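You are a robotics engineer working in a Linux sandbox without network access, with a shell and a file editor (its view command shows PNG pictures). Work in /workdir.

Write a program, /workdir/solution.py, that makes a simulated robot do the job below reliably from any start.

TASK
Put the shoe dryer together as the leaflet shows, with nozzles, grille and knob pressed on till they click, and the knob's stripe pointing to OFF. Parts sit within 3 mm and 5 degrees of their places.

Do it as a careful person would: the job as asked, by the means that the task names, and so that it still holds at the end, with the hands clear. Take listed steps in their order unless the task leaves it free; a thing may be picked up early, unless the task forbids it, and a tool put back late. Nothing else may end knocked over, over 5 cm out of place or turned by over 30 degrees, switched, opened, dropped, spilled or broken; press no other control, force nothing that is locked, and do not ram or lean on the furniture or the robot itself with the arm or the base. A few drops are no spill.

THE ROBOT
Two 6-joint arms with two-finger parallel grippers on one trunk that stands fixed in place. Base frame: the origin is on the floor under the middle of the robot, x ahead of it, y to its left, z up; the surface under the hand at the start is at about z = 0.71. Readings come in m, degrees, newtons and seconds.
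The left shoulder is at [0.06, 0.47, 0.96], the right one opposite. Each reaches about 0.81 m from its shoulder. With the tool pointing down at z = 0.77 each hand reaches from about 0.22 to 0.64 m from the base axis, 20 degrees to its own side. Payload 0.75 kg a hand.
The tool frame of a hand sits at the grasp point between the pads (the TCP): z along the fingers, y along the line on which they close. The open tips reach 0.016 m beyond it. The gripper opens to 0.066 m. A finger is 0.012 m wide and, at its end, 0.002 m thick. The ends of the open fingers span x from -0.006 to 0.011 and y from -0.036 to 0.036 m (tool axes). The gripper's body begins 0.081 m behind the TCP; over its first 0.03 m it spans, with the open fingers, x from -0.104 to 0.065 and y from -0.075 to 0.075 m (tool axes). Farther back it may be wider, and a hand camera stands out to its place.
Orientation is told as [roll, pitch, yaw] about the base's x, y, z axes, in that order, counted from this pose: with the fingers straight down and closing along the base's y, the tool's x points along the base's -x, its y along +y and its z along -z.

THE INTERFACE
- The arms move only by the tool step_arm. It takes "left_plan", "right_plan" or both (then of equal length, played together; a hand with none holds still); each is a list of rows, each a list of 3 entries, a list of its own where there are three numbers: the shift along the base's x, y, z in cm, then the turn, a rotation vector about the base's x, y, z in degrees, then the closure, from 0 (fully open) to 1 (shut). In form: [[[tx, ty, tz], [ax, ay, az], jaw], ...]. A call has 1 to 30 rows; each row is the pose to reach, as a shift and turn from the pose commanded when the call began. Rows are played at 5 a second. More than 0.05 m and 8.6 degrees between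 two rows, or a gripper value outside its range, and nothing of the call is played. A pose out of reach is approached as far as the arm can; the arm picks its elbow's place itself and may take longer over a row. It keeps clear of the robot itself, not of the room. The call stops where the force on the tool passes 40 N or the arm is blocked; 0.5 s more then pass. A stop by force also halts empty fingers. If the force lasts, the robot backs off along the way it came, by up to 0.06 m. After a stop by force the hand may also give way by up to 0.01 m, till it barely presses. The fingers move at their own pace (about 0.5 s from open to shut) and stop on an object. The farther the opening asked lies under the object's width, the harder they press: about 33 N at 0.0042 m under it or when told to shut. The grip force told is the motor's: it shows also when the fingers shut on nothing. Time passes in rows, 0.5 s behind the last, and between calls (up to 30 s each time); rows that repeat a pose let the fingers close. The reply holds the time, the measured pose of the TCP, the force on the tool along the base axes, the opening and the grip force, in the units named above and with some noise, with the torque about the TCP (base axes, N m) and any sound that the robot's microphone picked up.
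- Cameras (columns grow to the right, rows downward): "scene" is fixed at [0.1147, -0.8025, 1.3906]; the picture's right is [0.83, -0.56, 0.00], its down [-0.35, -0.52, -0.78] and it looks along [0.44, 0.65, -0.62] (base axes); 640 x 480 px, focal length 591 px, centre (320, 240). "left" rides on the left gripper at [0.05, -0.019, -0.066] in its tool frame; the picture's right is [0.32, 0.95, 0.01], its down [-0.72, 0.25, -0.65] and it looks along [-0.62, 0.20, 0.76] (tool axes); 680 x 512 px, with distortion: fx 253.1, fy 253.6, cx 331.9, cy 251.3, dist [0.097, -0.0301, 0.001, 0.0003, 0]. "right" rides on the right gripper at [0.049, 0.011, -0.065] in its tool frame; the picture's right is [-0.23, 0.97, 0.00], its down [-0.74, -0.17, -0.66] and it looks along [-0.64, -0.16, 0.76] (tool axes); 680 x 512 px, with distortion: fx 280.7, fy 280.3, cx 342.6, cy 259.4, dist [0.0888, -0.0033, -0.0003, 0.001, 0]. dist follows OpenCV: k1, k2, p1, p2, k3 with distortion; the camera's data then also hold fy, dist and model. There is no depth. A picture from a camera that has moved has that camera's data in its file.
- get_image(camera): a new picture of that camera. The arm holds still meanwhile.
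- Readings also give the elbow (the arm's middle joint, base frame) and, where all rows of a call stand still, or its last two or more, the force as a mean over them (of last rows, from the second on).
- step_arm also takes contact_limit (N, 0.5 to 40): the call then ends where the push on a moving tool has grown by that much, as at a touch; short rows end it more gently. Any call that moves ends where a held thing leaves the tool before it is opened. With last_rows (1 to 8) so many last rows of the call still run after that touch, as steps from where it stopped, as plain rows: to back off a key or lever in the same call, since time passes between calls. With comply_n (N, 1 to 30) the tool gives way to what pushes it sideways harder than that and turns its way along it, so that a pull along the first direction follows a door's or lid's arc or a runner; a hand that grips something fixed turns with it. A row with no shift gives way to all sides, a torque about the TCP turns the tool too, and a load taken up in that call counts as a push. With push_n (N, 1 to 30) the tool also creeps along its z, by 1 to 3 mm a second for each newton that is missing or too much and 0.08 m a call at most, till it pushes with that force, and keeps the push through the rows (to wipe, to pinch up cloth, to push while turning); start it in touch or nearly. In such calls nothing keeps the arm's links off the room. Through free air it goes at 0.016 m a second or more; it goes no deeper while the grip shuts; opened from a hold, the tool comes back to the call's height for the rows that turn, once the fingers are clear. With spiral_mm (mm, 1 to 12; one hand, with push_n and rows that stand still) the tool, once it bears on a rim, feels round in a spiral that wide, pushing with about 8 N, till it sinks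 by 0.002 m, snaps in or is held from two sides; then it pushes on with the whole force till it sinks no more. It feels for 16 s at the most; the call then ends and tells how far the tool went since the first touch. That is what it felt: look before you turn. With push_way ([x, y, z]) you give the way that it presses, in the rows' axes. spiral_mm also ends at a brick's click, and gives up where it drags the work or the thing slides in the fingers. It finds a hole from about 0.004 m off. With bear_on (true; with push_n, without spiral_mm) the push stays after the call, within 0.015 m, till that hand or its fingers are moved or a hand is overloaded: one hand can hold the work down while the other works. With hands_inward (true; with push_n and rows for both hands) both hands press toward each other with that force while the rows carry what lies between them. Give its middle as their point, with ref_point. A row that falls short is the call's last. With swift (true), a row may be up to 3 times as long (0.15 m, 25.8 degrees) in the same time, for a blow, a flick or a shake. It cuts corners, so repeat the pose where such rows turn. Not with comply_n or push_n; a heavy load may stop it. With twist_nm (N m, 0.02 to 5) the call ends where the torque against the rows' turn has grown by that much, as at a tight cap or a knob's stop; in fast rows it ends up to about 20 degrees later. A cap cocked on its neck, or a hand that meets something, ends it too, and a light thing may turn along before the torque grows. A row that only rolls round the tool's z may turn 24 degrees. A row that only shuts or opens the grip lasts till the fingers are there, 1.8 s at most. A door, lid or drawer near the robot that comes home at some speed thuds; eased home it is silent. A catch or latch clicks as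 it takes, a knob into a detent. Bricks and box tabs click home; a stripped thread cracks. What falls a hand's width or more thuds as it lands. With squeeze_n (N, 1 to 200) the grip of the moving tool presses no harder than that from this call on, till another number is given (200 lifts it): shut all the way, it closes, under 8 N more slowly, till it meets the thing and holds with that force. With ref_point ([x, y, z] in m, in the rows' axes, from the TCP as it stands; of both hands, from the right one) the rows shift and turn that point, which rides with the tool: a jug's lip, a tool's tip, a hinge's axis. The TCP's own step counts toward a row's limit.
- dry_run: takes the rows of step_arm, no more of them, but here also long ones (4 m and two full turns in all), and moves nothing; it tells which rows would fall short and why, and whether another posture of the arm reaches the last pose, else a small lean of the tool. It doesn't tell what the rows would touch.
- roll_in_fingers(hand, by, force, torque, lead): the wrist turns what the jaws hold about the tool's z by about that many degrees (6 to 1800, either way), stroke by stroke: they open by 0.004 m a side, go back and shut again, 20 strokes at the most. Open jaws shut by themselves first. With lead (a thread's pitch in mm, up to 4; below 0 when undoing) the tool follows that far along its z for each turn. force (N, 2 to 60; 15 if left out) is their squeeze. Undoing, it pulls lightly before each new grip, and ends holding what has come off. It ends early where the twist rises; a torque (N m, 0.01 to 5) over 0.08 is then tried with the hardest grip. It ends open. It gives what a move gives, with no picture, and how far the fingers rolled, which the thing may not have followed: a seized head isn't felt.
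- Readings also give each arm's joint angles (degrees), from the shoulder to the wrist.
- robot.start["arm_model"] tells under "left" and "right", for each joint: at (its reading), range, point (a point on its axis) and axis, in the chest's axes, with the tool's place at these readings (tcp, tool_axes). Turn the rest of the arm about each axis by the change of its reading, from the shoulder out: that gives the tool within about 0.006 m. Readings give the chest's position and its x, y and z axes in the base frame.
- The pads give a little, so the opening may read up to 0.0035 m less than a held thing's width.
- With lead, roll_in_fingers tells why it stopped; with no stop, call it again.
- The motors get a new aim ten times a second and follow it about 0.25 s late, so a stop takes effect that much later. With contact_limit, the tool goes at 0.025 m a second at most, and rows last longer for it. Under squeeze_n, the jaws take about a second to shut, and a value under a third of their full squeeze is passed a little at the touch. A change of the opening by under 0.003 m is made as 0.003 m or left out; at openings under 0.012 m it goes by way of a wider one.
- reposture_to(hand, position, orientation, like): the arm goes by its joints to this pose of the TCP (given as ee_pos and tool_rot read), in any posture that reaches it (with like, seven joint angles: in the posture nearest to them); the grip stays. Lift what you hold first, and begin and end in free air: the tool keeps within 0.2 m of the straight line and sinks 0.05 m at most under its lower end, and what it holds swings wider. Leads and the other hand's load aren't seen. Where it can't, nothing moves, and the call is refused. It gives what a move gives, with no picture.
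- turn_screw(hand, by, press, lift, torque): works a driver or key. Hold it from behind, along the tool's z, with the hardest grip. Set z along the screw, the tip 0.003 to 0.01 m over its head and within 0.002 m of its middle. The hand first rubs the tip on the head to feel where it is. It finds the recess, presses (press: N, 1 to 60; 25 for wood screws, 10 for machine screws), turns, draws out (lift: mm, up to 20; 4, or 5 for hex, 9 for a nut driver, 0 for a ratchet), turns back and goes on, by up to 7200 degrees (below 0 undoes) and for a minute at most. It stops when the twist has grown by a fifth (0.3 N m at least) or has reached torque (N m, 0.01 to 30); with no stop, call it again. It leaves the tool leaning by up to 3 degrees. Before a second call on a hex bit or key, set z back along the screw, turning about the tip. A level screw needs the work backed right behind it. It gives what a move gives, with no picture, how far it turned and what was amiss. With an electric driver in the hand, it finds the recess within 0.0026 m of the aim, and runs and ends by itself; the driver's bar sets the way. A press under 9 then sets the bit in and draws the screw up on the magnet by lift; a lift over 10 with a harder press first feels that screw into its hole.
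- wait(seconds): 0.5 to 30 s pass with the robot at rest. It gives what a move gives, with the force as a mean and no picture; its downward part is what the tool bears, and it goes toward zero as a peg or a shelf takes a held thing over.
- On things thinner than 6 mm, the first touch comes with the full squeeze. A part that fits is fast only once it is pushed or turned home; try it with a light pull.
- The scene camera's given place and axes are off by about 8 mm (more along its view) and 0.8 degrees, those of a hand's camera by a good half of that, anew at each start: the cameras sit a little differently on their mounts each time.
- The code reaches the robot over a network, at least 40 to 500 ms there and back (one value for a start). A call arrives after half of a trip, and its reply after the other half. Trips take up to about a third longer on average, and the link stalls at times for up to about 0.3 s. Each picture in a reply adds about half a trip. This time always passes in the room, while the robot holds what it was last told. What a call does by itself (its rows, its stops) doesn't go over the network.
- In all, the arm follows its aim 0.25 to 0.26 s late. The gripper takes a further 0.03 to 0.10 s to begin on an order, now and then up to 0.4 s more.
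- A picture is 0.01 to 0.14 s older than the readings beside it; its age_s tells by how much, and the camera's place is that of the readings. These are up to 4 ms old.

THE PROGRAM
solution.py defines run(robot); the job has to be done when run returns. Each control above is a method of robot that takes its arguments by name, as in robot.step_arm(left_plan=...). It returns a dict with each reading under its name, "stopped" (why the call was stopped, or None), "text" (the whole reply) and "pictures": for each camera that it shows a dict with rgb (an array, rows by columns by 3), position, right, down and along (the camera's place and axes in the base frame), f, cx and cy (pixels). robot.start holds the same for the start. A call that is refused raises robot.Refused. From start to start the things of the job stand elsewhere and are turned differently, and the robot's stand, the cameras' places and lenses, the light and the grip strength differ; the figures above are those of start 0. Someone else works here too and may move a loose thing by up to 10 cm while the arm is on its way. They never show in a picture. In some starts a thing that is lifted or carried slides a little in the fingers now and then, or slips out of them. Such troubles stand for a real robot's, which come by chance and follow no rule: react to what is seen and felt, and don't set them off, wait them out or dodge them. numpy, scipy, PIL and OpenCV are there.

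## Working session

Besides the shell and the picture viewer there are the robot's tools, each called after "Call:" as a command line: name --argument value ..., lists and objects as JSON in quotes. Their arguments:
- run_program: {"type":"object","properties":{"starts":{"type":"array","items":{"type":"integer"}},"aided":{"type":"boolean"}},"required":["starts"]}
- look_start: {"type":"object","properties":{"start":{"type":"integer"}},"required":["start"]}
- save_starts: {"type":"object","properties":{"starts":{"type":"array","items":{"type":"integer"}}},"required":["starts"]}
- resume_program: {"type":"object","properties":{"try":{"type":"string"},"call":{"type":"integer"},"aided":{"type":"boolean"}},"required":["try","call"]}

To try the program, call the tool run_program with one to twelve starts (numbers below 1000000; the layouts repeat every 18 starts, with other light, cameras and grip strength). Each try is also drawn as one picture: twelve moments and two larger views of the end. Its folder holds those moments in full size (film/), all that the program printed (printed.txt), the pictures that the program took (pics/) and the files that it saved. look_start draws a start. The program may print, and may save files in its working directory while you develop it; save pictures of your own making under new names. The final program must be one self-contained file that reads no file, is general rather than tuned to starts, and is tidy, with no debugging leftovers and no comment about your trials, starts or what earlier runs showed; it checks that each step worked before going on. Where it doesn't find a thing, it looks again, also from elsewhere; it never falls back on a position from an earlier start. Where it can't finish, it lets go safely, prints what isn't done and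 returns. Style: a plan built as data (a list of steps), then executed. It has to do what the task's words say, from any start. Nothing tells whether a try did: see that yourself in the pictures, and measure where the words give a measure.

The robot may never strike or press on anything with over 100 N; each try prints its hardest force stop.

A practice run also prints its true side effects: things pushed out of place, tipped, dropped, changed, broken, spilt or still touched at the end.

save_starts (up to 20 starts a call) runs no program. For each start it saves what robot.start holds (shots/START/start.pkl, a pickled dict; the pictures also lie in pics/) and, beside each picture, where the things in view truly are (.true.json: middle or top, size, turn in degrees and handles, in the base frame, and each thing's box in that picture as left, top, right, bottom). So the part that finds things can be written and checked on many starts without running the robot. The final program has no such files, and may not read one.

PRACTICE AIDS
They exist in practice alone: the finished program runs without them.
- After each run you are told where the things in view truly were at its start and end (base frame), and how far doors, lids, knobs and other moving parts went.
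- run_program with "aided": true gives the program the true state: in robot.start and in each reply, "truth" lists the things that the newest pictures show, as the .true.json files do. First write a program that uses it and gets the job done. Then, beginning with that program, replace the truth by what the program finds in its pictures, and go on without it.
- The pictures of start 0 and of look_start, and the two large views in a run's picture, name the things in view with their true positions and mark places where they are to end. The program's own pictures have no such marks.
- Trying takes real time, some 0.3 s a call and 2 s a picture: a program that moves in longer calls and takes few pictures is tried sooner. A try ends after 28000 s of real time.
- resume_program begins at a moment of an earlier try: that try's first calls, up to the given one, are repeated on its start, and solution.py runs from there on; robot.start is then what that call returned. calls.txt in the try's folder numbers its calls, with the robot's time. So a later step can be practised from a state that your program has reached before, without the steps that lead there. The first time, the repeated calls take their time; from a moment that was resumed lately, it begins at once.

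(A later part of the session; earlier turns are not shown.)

View /workdir/view/a.png

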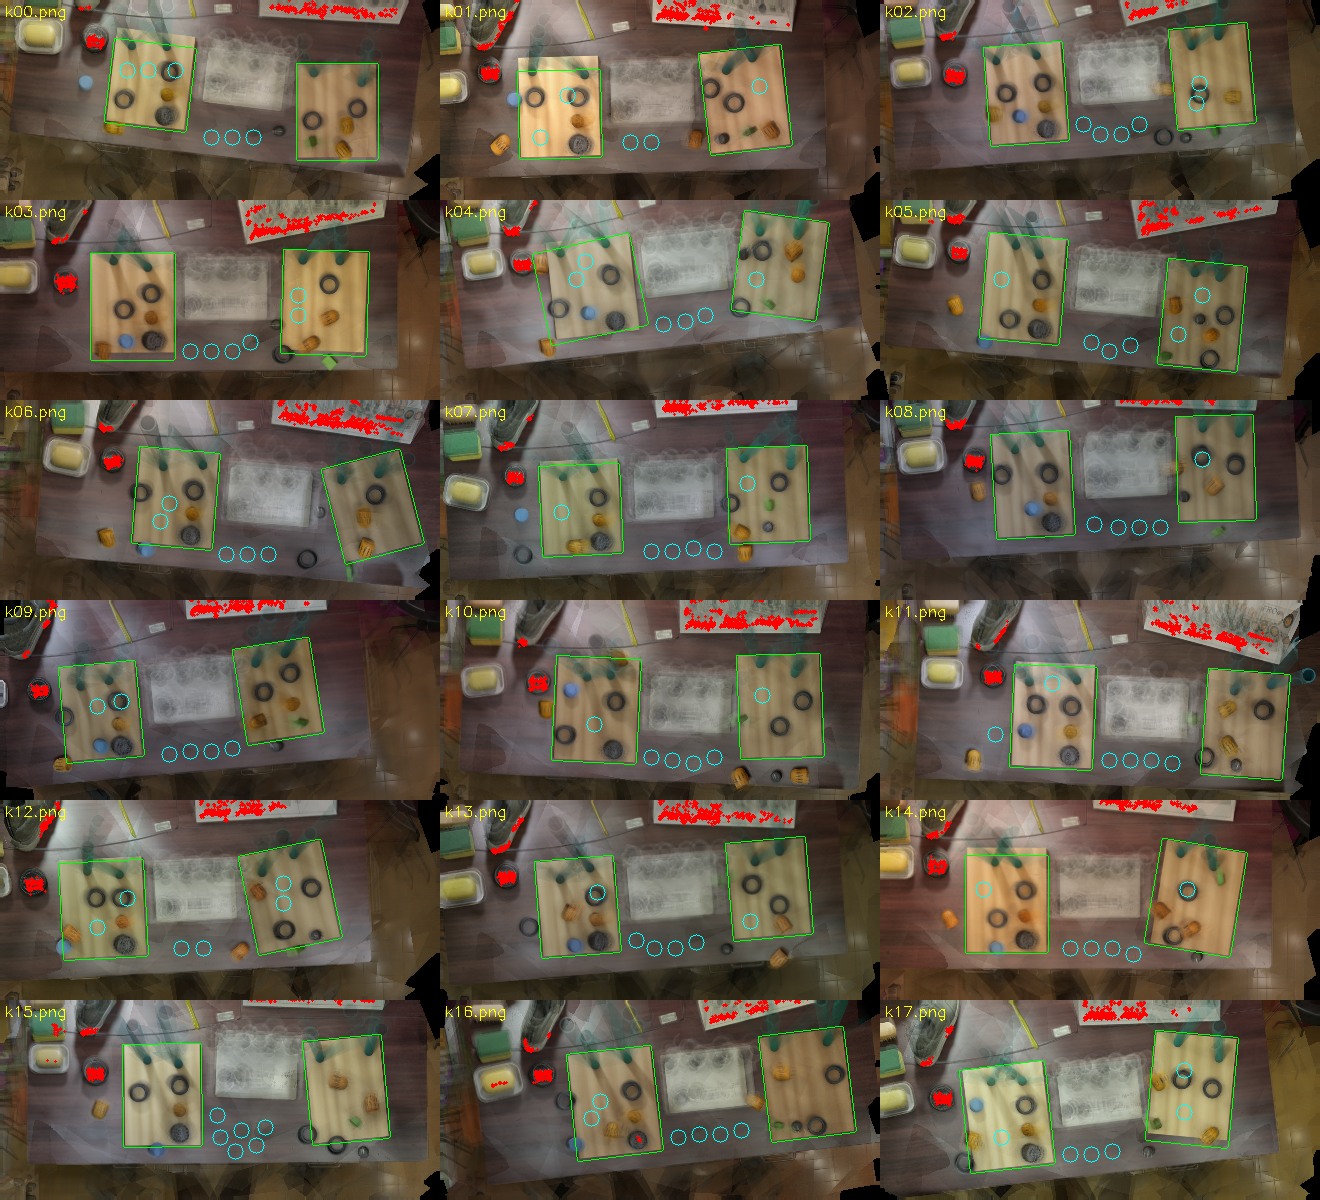

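```bash
cd /workdir && wc -l src/*.py dev/*.py && cat src/a_head.py src/b_arm.py
```

```text
    92 src/a_head.py
   162 src/b_arm.py
   224 src/c_view.py
   273 src/d_shape.py
   183 src/e_find.py
   154 src/f_room.py
    45 dev/ba.py
    16 dev/cam.py
    31 dev/e1.py
    19 dev/e2.py
    53 dev/errfit.py
    37 dev/exp.py
    37 dev/kin.py
    64 dev/lib.py
    41 dev/meas.py
    18 dev/mkcal.py
    11 dev/mkviews.py
    13 dev/mont.py
    13 dev/ortho.py
    24 dev/rec.py
    56 dev/sfm.py
    10 dev/summ.py
    26 dev/t_cal.py
    27 dev/t_col.py
    33 dev/t_dims.py
    25 dev/t_find.py
    22 dev/t_fit.py
    12 dev/t_fric.py
     8 dev/t_look.py
    11 dev/t_ortho.py
    18 dev/t_room.py
    60 dev/t_survey.py
    31 dev/t_vote.py
    15 dev/t_zoom.py
  1864 total
"""Assemble the shoe dryer with two soft arms and their hand cameras.

The robot first photographs the table from many postures and calibrates its own joints and
cameras on those pictures.  It finds the base and the parts by fitting their shapes to the
pictures, then works through PLAN.  Each part is looked at again before it is gripped,
measured in the fingers, set on its seat, pressed home and checked.  Units: m, rad, N.
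"""
import itertools
from dataclasses import dataclass

import cv2
import numpy as np
from scipy import ndimage
from scipy.spatial import KDTree
from scipy.spatial.transform import Rotation

MM = 1e-3
DEG = np.pi / 180
UP = np.array([0.0, 0.0, 1.0])


class Setback(Exception):
    """An action did not have its effect; the step looks again and starts over."""


# ---------------------------------------------------------------- geometry

def shift(x=0.0, y=0.0, z=0.0):
    """Translations as 4 x 4 poses; the arguments broadcast."""
    offset = np.stack(np.broadcast_arrays(x, y, z), -1)
    pose = np.tile(np.eye(4), offset.shape[:-1] + (1, 1))
    pose[..., :3, 3] = offset
    return pose


def turn(axis, angle):
    """Rotations about "x", "y" or "z" as 4 x 4 poses."""
    i, j = {"x": (1, 2), "y": (2, 0), "z": (0, 1)}[axis]
    pose = np.tile(np.eye(4), np.shape(angle) + (1, 1))
    pose[..., i, i] = pose[..., j, j] = np.cos(angle)
    pose[..., j, i] = np.sin(angle)
    pose[..., i, j] = -pose[..., j, i]
    return pose


def nudge(twist):
    """The pose made of a shift and a rotation vector."""
    pose = shift(*twist[:3])
    pose[:3, :3] = cv2.Rodrigues(np.asarray(twist[3:6], float))[0]
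    return pose


def twist_of(pose):
    return np.r_[pose[:3, 3], Rotation.from_matrix(pose[:3, :3]).as_rotvec()]


def inverse(pose):
    return np.linalg.inv(pose)


def to_world(pose, points):
    return points @ np.swapaxes(pose[..., :3, :3], -1, -2) + (
        pose[..., None, :3, 3] if pose.ndim > 2 else pose[:3, 3])


def to_local(pose, points):
    return (points - pose[:3, 3]) @ pose[:3, :3]


def length(vectors):
    return np.sqrt(np.einsum("...i,...i", vectors, vectors))


def unit(vectors):
    return vectors / (length(vectors)[..., None] + 1e-12)


def angle_between(a, b):
    """How far the orientations of two poses differ."""
    trace = (a[..., :3, :3] * b[..., :3, :3]).sum((-1, -2))
    return np.arccos(np.clip((trace - 1) / 2, -1, 1))


def wrapped(angle):
    return (angle + np.pi) % (2 * np.pi) - np.pi


def tool_pose(point, heading, lean, spin=0.0):
    """The tool at a point, its fingers leaning from straight down toward a heading."""
    return shift(*point) @ turn("z", heading) @ turn("y", np.pi - lean) @ turn("z", spin)


# ---------------------------------------------------------------- arms

UPPER_ARM = np.array([0.05955, 0.0, 0.3])
FOREARM = 0.3
HAND = 0.19975
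OPENING = 0.066
JOINT_LOW = np.array([-100, -95, 36, -168, 14, -168]) * DEG
JOINT_HIGH = np.array([120, 64, 165, 168, 120, 168]) * DEG
STIFFNESS = np.array([43.0, 265, 227, 78, 37, 10])      # N m / rad


class Arm:
    """Kinematics and friction-aware motion of one arm, planned in joint angles."""

    def __init__(self, robot, side):
        self.robot, self.side = robot, side
        self.sign = 1 if side == "right" else -1
        self.shoulder = np.array([0.06, -0.47 * self.sign, 0.96])
        self.correct(np.zeros(18))
        self.drift = np.zeros((2, 6))       # learnt lag of each joint, falling and rising
        self.aim = None                     # the commanded joints; None while unknown
        self.jaw = 0.0
        self.heard = ""
        self.white, self.wood = np.ones(3, "f4"), 0.33      # how its camera shows these
        self.read(robot.start)

    def correct(self, errors):
        """Adopt a calibration: joint zeros, the camera's seat and the shoulder's seat."""
        self.errors = errors
        self.zeros, self.mount = errors[:6], nudge(errors[6:12])
        self.root = shift(*self.shoulder) @ nudge(errors[12:])

    def links(self, q, as_read=False):
        """Poses of the elbow, the wrist and the tool: the true ones, or as the robot reads them."""
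        root, q = (shift(*self.shoulder), q) if as_read else (self.root, q + self.zeros)
        q = np.moveaxis(q, -1, 0)
        elbow = root @ turn("z", self.sign * q[0]) @ turn("y", q[1]) @ shift(*UPPER_ARM)
        wrist = elbow @ turn("y", q[2]) @ shift(z=FOREARM)
        tool = wrist @ turn("z", self.sign * q[3]) @ turn("y", q[4]) @ turn("z", self.sign * q[5])
        return elbow, wrist, tool @ shift(z=HAND)

    def tool_at(self, q, as_read=False):
        return self.links(q, as_read)[2]

    def joints_for(self, tool, as_read=False):
        """Joint angles for tool poses, with the elbow up and the wrist bent forward."""
        tool = inverse(shift(*self.shoulder) if as_read else self.root) @ tool
        x, y, z = np.moveaxis(tool[..., :3, 3] - HAND * tool[..., :3, 2], -1, 0)
        upper, crook = length(UPPER_ARM), np.arctan2(UPPER_ARM[0], UPPER_ARM[2])
        cosine = (x * x + y * y + z * z - upper ** 2 - FOREARM ** 2) / (2 * upper * FOREARM)
        bend, waist = np.arccos(np.clip(cosine, -1, 1)), np.arctan2(y, x)
        pitch = np.arctan2(np.hypot(x, y), z) - np.arctan2(
            FOREARM * np.sin(bend), upper + FOREARM * np.cos(bend))
        m = turn("y", -pitch - bend) @ turn("z", -waist) @ tool
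        q = np.stack([self.sign * waist, pitch - crook, bend + crook,
                      self.sign * np.arctan2(m[..., 1, 2], m[..., 0, 2]),
                      np.arccos(np.clip(m[..., 2, 2], -1, 1)),
                      self.sign * np.arctan2(m[..., 2, 1], -m[..., 2, 0])], -1)
        return q if as_read else q - self.zeros

    @staticmethod
    def leeway(q):
        """How far postures lie inside the joint ranges in use; negative outside."""
        return np.minimum(q - JOINT_LOW, JOINT_HIGH - q).min(-1)

    @property
    def tool(self):
        return self.tool_at(self.q)

    def jacobian(self, q, point=np.zeros(3)):
        """Motion of a point of the tool for each joint, 6 x 3."""
        moved = self.tool_at(q + 1e-5 * np.eye(7, 6)) @ np.r_[point, 1]
        return (moved[:6, :3] - moved[6, :3]) / 1e-5

    def weight_torque(self, q):
        elbow, wrist, tool = self.links(q[..., None, :] + 1e-5 * np.eye(7, 6))
        energy = (9.05 * elbow[..., 2, 3] + 10.5 * wrist[..., 2, 3]
                  + 0.755 * tool[..., 2, 2] - 0.137 * tool[..., 2, 0])
        return (energy[..., 6:] - energy[..., :6]) / 1e-5

    def lag(self, q, way):
        """How far the joints rest from their aim after moving one way (1, -1, or 0 for neither)."""
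        load = self.weight_torque(q)
        sag = SAG[0] + SAG[1] * load
        friction = FRICTION[0] + FRICTION[1] * np.abs(load)
        return sag - way * friction + (self.drift[0] * (1 - way) + self.drift[1] * (1 + way)) / 2

    def read(self, reply):
        told = shift(*reply[self.side + "_ee_pos"])
        told[:3, :3] = Rotation.from_euler("xyz", reply[self.side + "_tool_rot"], True).as_matrix()
        self.q = self.joints_for(told @ turn("y", np.pi), as_read=True)
        self.width = reply[self.side + "_gripper_width"]
        self.force = np.array(reply.get(self.side + "_mean force", reply[self.side + "_wrist_force"]))
        self.heard += " ".join(line for line in reply["text"].splitlines() if "sound" in line)

    def reposture(self, aim):
        """Command joint angles outright, which also makes the aim known again."""
        told = self.tool_at(aim, as_read=True) @ turn("y", np.pi)
        self.read(self.robot.reposture_to(
            hand=self.side, position=told[:3, 3].tolist(),
            orientation=Rotation.from_matrix(told[:3, :3]).as_euler("xyz", True).tolist(),
            like=np.insert(aim / DEG, 2, 0).tolist()))
        self.aim = aim

    def play(self, aims, **options):
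        """Send joint aims as rows; a Setback if the robot cuts them short."""
        for first in range(0, len(aims), 30):
            begin, batch = self.tool_at(self.aim, as_read=True), aims[first:first + 30]
            poses = self.tool_at(batch, as_read=True)
            shifts = (poses[:, :3, 3] - begin[:3, 3]) * 100
            turns = Rotation.from_matrix(poses[:, :3, :3] @ begin[:3, :3].T).as_rotvec(True)
            rows = [[s, t, self.jaw] for s, t in zip(shifts.tolist(), turns.tolist())]
            reply = self.robot.step_arm(**{self.side + "_plan": rows}, **options)
            self.read(reply)
            self.aim = batch[-1]
            if reply["stopped"] or "out of reach" in reply["text"]:
                self.aim = None
                raise Setback(f"the {self.side} arm stopped: {reply['stopped'] or 'out of reach'}")

    def glide(self, aims, pace=1.0, rest=1, **options):
        """Play a smooth run of rows from the present aim through the given ones."""
        if self.aim is None:
            self.reposture(self.q - self.lag(self.q, 0))
        aims = resampled(np.vstack([self.aim, aims]), 8 * len(aims) + 1)
        poses = self.tool_at(aims, as_read=True)
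        rows = np.maximum(length(np.diff(poses[:, :3, 3], axis=0)) / 0.045,
                          angle_between(poses[1:], poses[:-1]) / (8 * DEG)) / pace
        rows = np.r_[0, np.cumsum(rows + 1e-9)]
        count = int(np.ceil(rows[-1] + 1.7))
        speed = np.minimum(1, np.minimum(np.arange(1, count + 1) / 2, np.arange(count, 0, -1) / 3.3))
        marks = np.cumsum(speed) / speed.sum() * rows[-1]
        marks = np.r_[marks, [rows[-1]] * rest]
        self.play(np.stack([np.interp(marks, rows, column) for column in aims.T], -1), **options)

    def follow(self, postures, pace=1.0, free=True, **options):
        """Move through postures, aiming ahead of each joint by its sag and friction."""
        corners = np.vstack([self.q, postures])
        travel = np.diff(corners, axis=0)
        ways = np.clip(travel / (0.06 * DEG), -1, 1)
        aims = []
        for begin, end, way in zip(corners, corners[1:], ways):
            stretch = np.linspace(begin, end, 6)
            stretch[0] += (end - begin) * min(0.1, 2 * DEG / (np.abs(end - begin).max() + 1e-9))
            aims.append(stretch - self.lag(stretch, way))
        self.glide(np.vstack(aims), pace, **options)
        if free:
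            moved = np.flatnonzero(np.abs(travel[-1]) > 1 * DEG)
            miss = np.clip(self.q - corners[-1], -0.5 * DEG, 0.5 * DEG)
            self.drift[(ways[-1, moved] > 0).astype(int), moved] += (LEARNING * miss)[moved]


SAG = np.array([[0, 0.125, 0.29, 0, 0.08, -0.05], [0, 0.195, 0, 0, 0, 0]]) * DEG
FRICTION = np.array([[0.22, 0.755, 0.64, 0.3, 0.45, 0.35], [0, 0.085, 0, 0, 0, 0]]) * DEG
LEARNING = np.array([0.15, 0.25, 0.15, 0.05, 0.05, 0.05])


def resampled(points, count):
    """Evenly numbered points along a polyline."""
    marks = np.linspace(0, len(points) - 1, count)
    return np.stack([np.interp(marks, np.arange(len(points)), column) for column in points.T], -1)
```

```bash
cd /workdir && cat src/c_view.py
```

```text
# ---------------------------------------------------------------- pictures

# Cross-sections of a finger: z, its x range, and its y range outward from the pad.
FINGER = np.array([[17, -2.4, 7.8, 0, 1.6], [-30, -21, 17.2, 5, 23], [-38, -24, 23, 4, 26],
                   [-60, -33, 28, 0, 32], [-100, -33, 22, 0, 42]]) * MM


def sample(image, pixels):
    """Interpolated image values at pixels of any array shape; zero outside the image."""
    flat = pixels.reshape(-1, 2).astype("f4")
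    grid = np.vstack([flat, np.zeros((1024 - len(flat) % 1024, 2), "f4")]).reshape(-1, 1024, 2)
    values = cv2.remap(image, grid, None, cv2.INTER_LINEAR).reshape((-1,) + image.shape[2:])
    return values[:len(flat)].reshape(pixels.shape[:-1] + image.shape[2:])


class View:
    """A hand camera's picture with its lens, its place and the part hidden by the fingers."""

    def __init__(self, arm, picture):
        self.arm, self.q, self.width, self.rgb = arm, arm.q, arm.width, picture["rgb"]
        self.focal = np.array([picture["f"], picture.get("fy", picture["f"])])
        self.centre = np.array([picture["cx"], picture["cy"]]) - 0.5
        self.distortion = np.array(picture.get("dist", np.zeros(5)), float)
        told = shift(*picture["position"])
        axes = np.array([picture["right"], picture["down"], picture["along"]])
        told[:3, :3] = Rotation.from_matrix(axes.T).as_matrix()
        self.bracket = inverse(arm.tool_at(self.q, as_read=True)) @ told
        self.locate()

    def locate(self):
        """Place the picture by its arm's present calibration."""
        self.tool = self.arm.tool_at(self.q)
        self.pose = self.tool @ self.bracket @ self.arm.mount
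        self.eye = self.pose[:3, 3]
        hidden = np.zeros(self.rgb.shape[:2], "u1")
        for side, pair in itertools.product((-1, 1), zip(FINGER, FINGER[1:])):
            corners = np.array([[x, side * (self.width / 2 + y), row[0]]
                                for row in np.linspace(*pair, 8) for x in row[1:3] for y in row[3:]])
            local = to_local(self.pose, to_world(self.tool, corners))
            local[:, 2] = np.maximum(local[:, 2], 3 * MM)
            cv2.fillConvexPoly(hidden, cv2.convexHull(self.pixels(local).astype("i4")), 1)
        hidden[[0, -1]] = hidden[:, [0, -1]] = 1
        self.clear = 1 - cv2.dilate(hidden, np.ones((11, 11), "u1"))

    def pixels(self, local):
        x, y = (local[..., k] / np.maximum(local[..., 2], 1e-5) for k in (0, 1))
        k1, k2, p1, p2, k3 = self.distortion
        r2 = np.minimum(x * x + y * y, 3.2)
        gain = 1 + r2 * (k1 + r2 * (k2 + r2 * k3)) + 2 * np.clip(p1 * y + p2 * x, -0.1, 0.1)
        return np.stack([x * gain + p2 * r2, y * gain + p1 * r2], -1) * self.focal + self.centre

    def project(self, points):
        return self.pixels(to_local(self.pose, points))

    def rays(self, pixels):
        """Unit directions of pixels in the camera's axes."""
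        lens = np.array([[self.focal[0], 0, self.centre[0]], [0, self.focal[1], self.centre[1]], [0, 0, 1]])
        flat = cv2.undistortPointsIter(np.asarray(pixels, float).reshape(-1, 1, 2), lens,
                                       self.distortion, None, None, (3, 50, 1e-7))[:, 0]
        return unit(np.c_[flat, np.ones(len(flat))])

    def shows(self, pixels):
        return sample(self.clear, pixels) > 0

    def from_above(self, ground):
        """The picture laid on a level grid, and how well each cell is seen (0 to 1)."""
        coarse, size = ground[2::5, 2::5], ground.shape[1::-1]
        source = cv2.resize(self.project(coarse).astype("f4"), size)
        sight = self.eye - coarse
        worth = np.clip((0.6 - length(sight)) / 0.3, 0, 1) * np.clip(3 * unit(sight)[..., 2] - 0.9, 0, 1)
        clear = cv2.remap(self.clear, source, None, cv2.INTER_NEAREST)
        return cv2.remap(self.rgb, source, None, cv2.INTER_CUBIC), cv2.resize(worth.astype("f4"), size) * clear

    def likeness(self, colours, tint):
        """How much colours of this picture look like a tint: its hue and least saturation."""
        hue, saturation = hue_and_saturation(colours / self.arm.white)
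        if tint is None:
            return np.clip(2 - 2 * saturation / self.arm.wood, 0, 1)
        least = tint[1] or 1.45 * self.arm.wood
        return (np.clip(0.5 + 2 * (saturation / least - 1), 0, 1)
                * np.clip(3.2 - np.abs(wrapped(hue - tint[0])) / (10 * DEG), 0, 1))


def hue_and_saturation(colours):
    red, green, blue = np.moveaxis(np.log(colours + 10), -1, 0)
    u, v = (red - green) / 2 ** 0.5, (red + green - 2 * blue) / 6 ** 0.5
    return np.arctan2(v, u), np.hypot(u, v)


def balance_colours(arm, views):
    """Learn the colour cast of an arm's camera, and how saturated wood looks to it."""
    colours = np.vstack([cv2.resize(view.rgb, None, fx=1 / 8, fy=1 / 8, interpolation=cv2.INTER_AREA)
                         .reshape(-1, 3) for view in views if view.arm is arm]).astype("f4")
    bright = colours[(colours.min(1) > 0.6 * np.percentile(colours.min(1), 99)) & (colours.max(1) < 250)]
    bright /= bright.mean(1, keepdims=True)
    for reach in (0.25, 0.15, 0.1, 0.06, 0.06):
        arm.white = bright[length(bright - arm.white) < reach].mean(0)
    hue, saturation = hue_and_saturation(colours[colours[:, 0] > 110] / arm.white)
    woody = saturation[(np.abs(hue - 66 * DEG) < 12 * DEG) & (saturation > 0.15)]
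    if len(woody):
        arm.wood = float(np.clip(np.median(woody), 0.22, 0.45))


def ground_grid(corner, size, step, height):
    """Points of a level rectangle; x runs along the rows and y along the columns."""
    x, y = (corner[k] + step * np.arange(5 * round(size[k] / step / 5)) for k in (0, 1))
    return np.stack(np.broadcast_arrays(x[:, None], y, height), -1)


# ---------------------------------------------------------------- self-calibration

ERROR_SPREAD = np.r_[np.array([0.6, 0.6, 0.6, 2, 2, 2]) * DEG, [5 * MM] * 3, [0.35 * DEG] * 3,
                     [2 * MM] * 3, [0.2 * DEG] * 3]


def landmarks(view, height):
    """Rays and descriptors of features in a picture, as taken and as seen from straight above."""
    sift = cv2.SIFT_create(1200, contrastThreshold=0.012, edgeThreshold=8)
    step = 0.8 * MM
    ground = ground_grid((0.15, view.eye[1] - 0.45), (0.75, 0.9), step, height)
    plan, worth = view.from_above(ground)
    layers = [(view.rgb, view.clear, lambda at: at),
              (plan, (worth > 0.03).astype("u1"),
               lambda at: view.project(ground[0, 0] + np.c_[at[:, ::-1], 0 * at[:, 0]] * step))]
    found = []
    for image, mask, to_picture in layers:
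        grey = cv2.cvtColor(image, cv2.COLOR_RGB2GRAY)
        spots, marks = sift.detectAndCompute(grey, cv2.erode(mask, np.ones((5, 5), "u1")))
        if len(spots) < 2:
            found.append(None)
            continue
        rays = view.rays(to_picture(np.array([spot.pt for spot in spots]) - 0.25))
        found.append((rays, np.sqrt(marks / marks.sum(1, keepdims=True))))
    return found


def shared_rays(first, second):
    """The rays of the features that two pictures have in common, n x 2 x 3."""
    pairs = [np.zeros((0, 2, 3))]
    for a, b in zip(first, second):
        if a and b:
            likeness = a[1] @ b[1].T
            rows, best, back = np.arange(len(likeness)), likeness.argmax(1), likeness.argmax(0)
            top = likeness[rows, best]
            likeness[rows, best] = 0
            sure = (back[best] == rows) & (top > 0.88) & (1 - top < 0.55 * (1 - likeness.max(1)))
            pairs.append(np.stack([a[0][sure], b[0][best[sure]]], 1))
    pairs = np.vstack(pairs)
    if len(pairs) < 12:
        return pairs[:0]
    flat = pairs[..., :2] / pairs[..., 2:]
    agree = cv2.findEssentialMat(flat[:, 0].copy(), flat[:, 1].copy(), np.eye(3),
                                 cv2.USAC_DEFAULT, 0.999, 1.5 / 260)[1]
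    return pairs[agree.ravel() > 0] if agree is not None and agree.sum() >= 10 else pairs[:0]


class Calibration:
    """Finds the errors of joints and cameras that make the rays to common features meet."""

    def __init__(self, arms):
        self.arms, self.views, self.features, self.pairs = arms, [], [], []

    def add(self, views, height):
        for view in views:
            features = landmarks(view, height)
            for index, other in enumerate(self.features):
                rays = shared_rays(other, features)
                if len(rays):
                    self.pairs.append((index, len(self.views), rays[::1 + len(rays) // 150]))
            self.views.append(view)
            self.features.append(features)

    def misses(self, errors):
        """By how many pixels each pair of rays fails to meet."""
        poses = np.zeros((len(self.views), 4, 4))
        for arm, own in zip(self.arms, errors.reshape(-1, 18)):
            arm.correct(own)
            mine = [k for k, view in enumerate(self.views) if view.arm is arm]
            poses[mine] = (arm.tool_at(np.array([self.views[k].q for k in mine]))
                           @ np.array([self.views[k].bracket for k in mine]) @ arm.mount)
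        a, b = (np.vstack([pair[2][:, k] @ poses[pair[k], :3, :3].T for pair in self.pairs]) for k in (0, 1))
        base = np.repeat(unit(np.array([poses[i, :3, 3] - poses[j, :3, 3] for i, j, _ in self.pairs])),
                         [len(pair[2]) for pair in self.pairs], axis=0)
        spread = 2.01 - (base * a).sum(1) ** 2 - (base * b).sum(1) ** 2
        return 260 * (base * np.cross(a, b)).sum(1) / np.sqrt(spread)

    def solve(self):
        """Calibrate the arms; returns the typical miss that is left, in pixels."""
        errors = np.concatenate([arm.errors for arm in self.arms])
        prior = np.tile(1 / ERROR_SPREAD ** 2, len(self.arms))
        for _ in range(30):
            miss = self.misses(errors)
            slopes = np.array([self.misses(errors + step) - miss for step in 1e-6 * np.eye(len(errors))]) / 1e-6
            scale = 2.5 * np.median(np.abs(miss))
            weighted = slopes / (scale ** 2 + miss ** 2) * 0.3
            change = np.linalg.solve(weighted @ slopes.T + np.diag(prior), weighted @ miss + prior * errors)
            errors = errors - change
            if np.abs(change).max() < 3e-5:
                break
        miss = np.median(np.abs(self.misses(errors)))
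        for view in self.views:
            view.locate()
        return miss

    def reframe(self, move):
        """Move the frame that the arms and their pictures are placed in."""
        for arm in self.arms:
            arm.correct(np.r_[arm.errors[:12], twist_of(shift(*-arm.shoulder) @ move @ arm.root)])
        for view in self.views:
            view.locate()

    def cloud(self):
        """Where the features lie whose rays cross cleanly."""
        points = []
        for i, j, rays in self.pairs:
            first, second = self.views[i], self.views[j]
            a, b = rays[:, 0] @ first.pose[:3, :3].T, rays[:, 1] @ second.pose[:3, :3].T
            normal, base = np.cross(a, b), second.eye - first.eye
            along = (np.cross(base, b) * normal).sum(1) / (length(normal) ** 2 + 1e-9)
            clean = (length(normal) > 0.15) & (np.abs(unit(normal) @ base) < 0.7 * MM) & (along > 0.05)
            points.append((first.eye + a * along[:, None])[clean])
        return np.vstack(points)
```

```bash
cd /workdir && cat src/d_shape.py
```

```text
# ---------------------------------------------------------------- shapes

class Solid:
    """A profile (r, z) swept round an upright axis, or round a rectangle with half sides `core`.

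    The profile climbs the outer wall first; `rims` are its corners that show as edges.  In mm."""

    CELL, BORDER = 0.25 * MM, 40

    def __init__(self, profile, rims=(), core=None, at=(0, 0, 0)):
        profile = np.array(profile) * MM
        self.rims, self.at = np.array(rims) * MM, np.array(at) * MM
        self.core = None if core is None else np.array(core) * MM
        self.wall = profile[:profile[:, 1].argmax() + 1]
        low, high = profile.min(0), profile.max(0)
        self.middle = self.at + UP * (low[1] + high[1]) / 2
        self.bound = np.hypot(high[0] if core is None else length(self.core + high[0]), (high[1] - low[1]) / 2)
        self.origin = np.array([0, low[1] - self.BORDER * self.CELL])
        self.cells = ((high - self.origin) / self.CELL).astype(int) + self.BORDER
        inside = np.zeros(self.cells[::-1] + 1, "u1")
        cv2.fillPoly(inside, [np.round((profile - self.origin) / self.CELL).astype("i4")], 1)
        self.field = (self.CELL * (ndimage.distance_transform_edt(1 - inside)
                                   - ndimage.distance_transform_edt(inside))).astype("f4")

    def distance(self, points):
        """Signed distance of points from the surface."""
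        p = points - self.at
        r = length(p[..., :2]) if self.core is None else np.maximum(np.abs(p[..., :2]) - self.core, 0).max(-1)
        cells = (np.stack([r, p[..., 2]], -1) - self.origin) / self.CELL
        within = np.clip(cells, 0, self.cells)
        return sample(self.field, within) + length(cells - within) * self.CELL

    def hides(self, points, eye):
        """Which points the solid hides from an eye."""
        way, offset = unit(eye - points), self.middle - points
        nearest = (offset * way).sum(-1)
        chord = np.sqrt(np.maximum(self.bound ** 2 + nearest ** 2 - length(offset) ** 2, 0))
        begin, end = np.maximum(nearest - chord, MM), np.minimum(nearest + chord, length(eye - points))
        hidden = end > begin
        if hidden.any():
            steps = begin[hidden, None] + (end - begin)[hidden, None] * np.linspace(0, 1, 32) ** 1.4
            depth = self.distance(points[hidden, None] + steps[..., None] * way[hidden, None])
            hidden[hidden] = depth.min(1) < -0.6 * MM
        return hidden

    def edges(self, eye, spacing):
        """Points and directions along the rims and along the wall's outline, seen from an eye."""
        lines = []
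        signs = np.array([[1, 1], [-1, 1], [-1, -1], [1, -1], [1, 1]])
        for r, z in self.rims:
            if self.core is None:
                angles = np.linspace(0, 2 * np.pi, 49)
                lines.append(np.c_[r * np.cos(angles), r * np.sin(angles), np.full(49, z)])
            else:
                lines.append(np.c_[signs * (self.core + r), np.full(5, z)])
        if self.core is None:
            r, z = resampled(self.wall, 4 * len(self.wall) - 3).T
            x, y, height = eye - self.at
            cosine = (r + np.gradient(r, z) * (height - z)) / (np.hypot(x, y) + 1e-9)
            r, z, cosine = (value[np.abs(cosine) < 1] for value in (r, z, cosine))
            for side in (-1, 1) if len(r) > 1 else ():
                angles = np.arctan2(y, x) + side * np.arccos(cosine)
                lines.append(np.c_[r * np.cos(angles), r * np.sin(angles), z])
        else:
            lines += [np.c_[sign * (self.core + self.wall[:, :1]), self.wall[:, 1]] for sign in signs[:4]]
        starts = np.vstack([line[:-1] for line in lines])
        steps = np.vstack([np.diff(line, axis=0) for line in lines])
        spans = length(np.cross(steps, unit(self.at + starts + steps / 2 - eye))) + 1e-9
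        ends = np.cumsum(spans)
        marks = np.arange(spacing / 2, ends[-1], spacing)
        k = np.searchsorted(ends, marks)
        return self.at + starts[k] + steps[k] * (1 - (ends[k] - marks) / spans[k])[:, None], unit(steps[k])


@dataclass(eq=False)
class Kind:
    """A kind of thing; a part's own frame lies at its middle, with z up as assembled."""
    name: str
    solids: list
    tint: tuple = None          # hue and least saturation (0: more than wood's); None for grey
    two_ended: bool = False     # fits either way up

    @property
    def half(self):
        """Half of its size along its own axes."""
        solid = self.solids[0]
        core = np.zeros(2) if solid.core is None else solid.core
        return np.r_[core + solid.wall[:, 0].max(), np.ptp(solid.wall[:, 1]) / 2]

    @property
    def is_round(self):
        return self.solids[0].core is None


def part_kind(name, profile, rims, core=None, **traits):
    height = max(z for _, z in profile)
    return Kind(name, [Solid(profile, rims, core, (0, 0, -height / 2))], **traits)


CARTRIDGE = part_kind("cartridge", [(7.4, 0), (7.4, 38.2), (0, 38.2), (0, 0)], [(7.4, 0.3), (7.4, 37.9)],
                      core=(0, 6.7), tint=(121 * DEG, 0.16), two_ended=True)
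FILTER = part_kind("filter", [(20.05, 0), (20.05, 18.1), (0, 18.1), (0, 0)], [(20, 0.2), (20, 17.9)],
                   tint=(240 * DEG, 0.17), two_ended=True)
KNOB = part_kind("knob", [(15.35, 0), (15.35, 19.1), (0, 19.1), (0, 11), (4, 11), (4, 0)],
                 [(15.2, 0.2), (15, 18.9)])
STRIPE = Solid([(1.7, -1), (1.7, 0), (0, 0), (0, -1)], [(1.7, 0)], (4.8, 0), (8, 0, 9.8))
KNOB.solids.append(STRIPE)
GRILLE = part_kind("grille", [(27.9, 0), (27.9, 22), (0, 22), (0, 19), (24.8, 19), (24.8, 0)],
                   [(27.9, 0.2), (27.8, 21.9), (21.1, 21.7), (16.2, 22), (13.4, 21.9), (7.8, 22)])
CUP = part_kind("drip cup", [(26.8, 0), (26.8, 17.2), (24.1, 17.2), (24.1, 4), (18.2, 4), (18.2, 0)],
                [(26.6, 0.2), (26.7, 17.1), (24.1, 17), (18.1, 1.7)])
PIPE = part_kind("pipe", [(13.3, 0), (13.3, 114.8), (10.3, 114.8), (10.3, 0)],
                 [(13.3, 1.3), (13.3, 113.5), (10.3, 114.8), (10.3, 0)], tint=(200 * DEG, 0.14), two_ended=True)
NOZZLE = part_kind("nozzle", [(18.2, 0), (18.2, 29), (17.3, 34), (14.9, 40), (12.4, 43.4), (9, 46), (0, 46),
                              (0, 14), (13.7, 14), (13.7, 0)],
                   [(18.2, 0), (8.9, 46), (13.7, 2)], tint=(75 * DEG, 0))

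# The base's own frame lies in the middle of its deck, with x toward the sockets.
SOCKETS = [(38.5, y, 0) for y in (-89.05, -29.7, 29.7, 89.05)]
WELL, SHAFT, SLOT = (-38.1, 71.7, 0), (-42.7, -72, 0), (-38.1, 0, 0)
DECK_HEIGHT = 55 * MM
BASE = Kind("base", [
    Solid([(76.6, -55), (76.6, -4), (73, 0), (0, 0), (0, -55)], core=(0, 43)),
    Solid([(24.4, 0), (24.4, 9.7), (21.8, 10), (20.6, 8.5), (20.6, 0)],
          [(24.4, 9.7), (20.6, 8.5), (17.1, 0.5)], at=WELL),
    Solid([(3.8, 0), (3.8, 9), (2.6, 10), (0, 10), (0, 0)], [(3.8, 0.2)], at=SHAFT),
    Solid([(12.2, 0), (12.2, 13.4), (9.3, 13.8), (8.1, 12.2), (8.1, 0)],
          [(12.2, 13.4), (8.1, 12.2)], (0, 6.65), SLOT),
    *(Solid([(17.8, 0), (17.8, 27.4), (16, 28.8), (13.7, 26), (13.7, 0)],
            [(17.85, 27.4), (13.65, 26), (11.4, 0.6)], at=at) for at in SOCKETS)])


@dataclass(eq=False)
class Body:
    """One thing in the room."""
    kind: Kind
    pose: np.ndarray
    scale: float
    shown: int = 0              # how many edge points the last fit looked for
    match: float = 0.0          # the share of them that it found
    seated: bool = False

    @property
    def centre(self):
        return self.pose[:3, 3]

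    @property
    def half(self):
        return self.kind.half * self.scale

    def moved_to(self, pose):
        return Body(self.kind, pose, self.scale)

    def depth(self):
        """How far its lowest point lies under its middle."""
        up = np.abs(self.pose[2, :3])
        return self.half @ ([length(up[:2]), 0, up[2]] if self.kind.is_round else up)

    def distance(self, points):
        local = to_local(self.pose, points) / self.scale
        return self.scale * np.min([solid.distance(local) for solid in self.kind.solids], 0)

    def hides(self, points, eye):
        local, eye = (to_local(self.pose, p) / self.scale for p in (points, eye))
        return np.any([solid.hides(local, eye) for solid in self.kind.solids], 0)

    def edges(self, view, others):
        """Points and directions of the edges that a picture should show."""
        eye = to_local(self.pose, view.eye) / self.scale
        spacing = max(1.3 * MM, 0.014 * length(eye)) * (1.5 if self.kind is BASE else 1)
        found = [solid.edges(eye, spacing) for solid in self.kind.solids if len(solid.rims)]
        points = to_world(self.pose, self.scale * np.vstack([f[0] for f in found]))
        ways = np.vstack([f[1] for f in found]) @ self.pose[:3, :3].T
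        seen = view.shows(view.project(points))
        sight = self.centre - view.eye
        for body in [self, *others]:
            offset = body.centre - view.eye
            aside = length(offset - sight * np.clip(offset @ sight / (sight @ sight), 0, 1))
            if aside < length(body.half) + length(self.half) and seen.any():
                seen[seen] = ~body.hides(points[seen], view.eye)
        return points[seen], ways[seen]


# ---------------------------------------------------------------- fitting shapes to pictures

PIXEL = 1 / 300     # the angle in which edge offsets are counted


def edge_evidence(body, view, others, reach):
    """Scan a picture across the edges of a body, `reach` pixels to either side.

    Gives the edge points, by how many pixels each moves as it is shifted, and the edges met:
    on which scan, at what offset, and how convincing."""
    points, ways = body.edges(view, others)
    rays = unit(points - view.eye)
    grain = np.maximum(PIXEL * length(points - view.eye), 0.1 * MM * reach)[:, None]
    across = unit(np.cross(rays, ways))
    offsets = np.arange(-reach - 3, reach + 3.1, 0.6)
    middle = view.project(points)
    step, along = (view.project(points + grain * way) - middle for way in (across, np.cross(across, rays)))
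    scan = middle[:, None] + offsets[:, None] * step[:, None]
    colours = sample(view.rgb, scan + np.array([-1, 0, 1])[:, None, None, None] * along[:, None]).mean(0, dtype="f4")
    slope = length(ndimage.gaussian_filter1d(colours, 1.0, axis=1, order=1))
    peaks = (slope == ndimage.maximum_filter1d(slope, 3)) & (slope > 0.4 * ndimage.maximum_filter1d(slope, 11))
    scans, at = np.nonzero((peaks & view.shows(scan))[:, 4:-4])
    at += 4
    before, top, after = (slope[scans, at + k] for k in (-1, 0, 1))
    offset = offsets[at] + 0.3 * (after - before) / (2 * top - before - after + 1e-6)
    contrast = top / (colours[scans, at].mean(-1) + 40)
    strength = contrast ** 2 / (contrast ** 2 + (0.025 if body.kind is BASE else 0.04) ** 2)
    if body.kind is not BASE:
        behind, ahead = (view.likeness(colours[scans, at + k], body.kind.tint) for k in (-4, 4))
        spread = across @ np.vstack([rays, unit(body.centre - view.eye)]).T / PIXEL
        outward = (spread.max(1) < 1).astype(int) - (spread.min(1) > -1)
        drop = np.clip(2 * outward[scans] * (behind - ahead) + (0.2 if body.kind.tint else 1), 0, 1)
        strength *= 0.1 + 0.9 * np.sqrt(np.maximum(behind, ahead)) * np.where(outward[scans], drop, 1)
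    return points, across / grain, scans, offset, strength


def fit(body, views, leeway, others=(), axes=np.eye(3), reaches=(10, 5, 3)):
    """A copy of a body, moved until its edges lie on those in the pictures.

    `leeway` tells how far it may be off: along the axes (mm), about them (degrees) and in size (%)."""
    others = [other for other in others if other is not body]
    body = body.moved_to(body.pose)
    prior = np.diag(1 / (np.array(leeway) * ([MM] * 3 + [DEG] * 3 + [0.01]) + 1e-6) ** 2)
    total = np.zeros(7)
    for reach in reaches:
        if body.kind is KNOB and reach < 6:
            body.pose = body.pose @ turn("z", stripe_angle(body, views))
        points, gains, scans, offsets, strengths = zip(*(edge_evidence(body, v, others, reach) for v in views))
        firsts = np.cumsum([0, *map(len, points)])
        scans = np.concatenate([scan + first for scan, first in zip(scans, firsts)])
        points, gains, offsets, strengths = map(np.concatenate, (points, gains, offsets, strengths))
        levers = points - body.centre
        slopes = np.c_[gains @ axes, np.cross(levers, gains) @ axes, (gains * levers).sum(1)]
        change = np.zeros(7)
        for blur in np.geomspace(0.5 * reach, max(0.7, 0.15 * reach), 10):
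            pull = strengths * np.exp(-0.5 * ((offsets - (slopes @ change)[scans]) / blur) ** 2)
            found = np.bincount(scans, pull, len(points))
            weight = 0.3 / (found + 0.25) / max(1, blur)
            change = np.linalg.solve((slopes.T * weight * found) @ slopes + prior,
                                     slopes.T @ (weight * np.bincount(scans, pull * offsets, len(points)))
                                     - prior @ total)
        total += change
        body.pose = (shift(*body.centre) @ nudge(np.r_[axes @ change[:3], axes @ change[3:6]])
                     @ shift(*-body.centre) @ body.pose)
        body.scale *= 1 + change[6]
    body.shown, body.match = len(points), np.minimum(found, 1).sum() / (len(points) + 8)
    return body


def best_fit(body, poses, views, leeway, others=(), axes=np.eye(3)):
    """The best of the fits of a body that begin at several poses."""
    others = [other for other in others if other is not body]
    return max((fit(body.moved_to(pose), views, leeway, others, axes) for pose in poses),
               key=lambda trial: trial.match)


def stripe_angle(knob, views):
    """By how much the bright stripe on the knob's top lies off the knob's x axis."""
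    angles = np.arange(-180, 180, 2) * DEG
    spokes = turn("z", angles)[:, None, :3, 0] * np.linspace(6, 13, 8)[:, None] * MM + STRIPE.at * UP
    glow = np.zeros(len(angles))
    for view in views:
        if to_local(knob.pose, view.eye)[2] > 0.02:
            pixels = view.project(to_world(knob.pose, spokes * knob.scale))
            level = np.median(sample(view.rgb, pixels).min(-1), 1)
            glow += np.maximum(level - ndimage.grey_opening(level, 25, mode="wrap"), 0)
    glow = ndimage.gaussian_filter1d(glow, 4, mode="wrap")
    return angles[glow.argmax()] if glow.max() > 8 else 0.0
```

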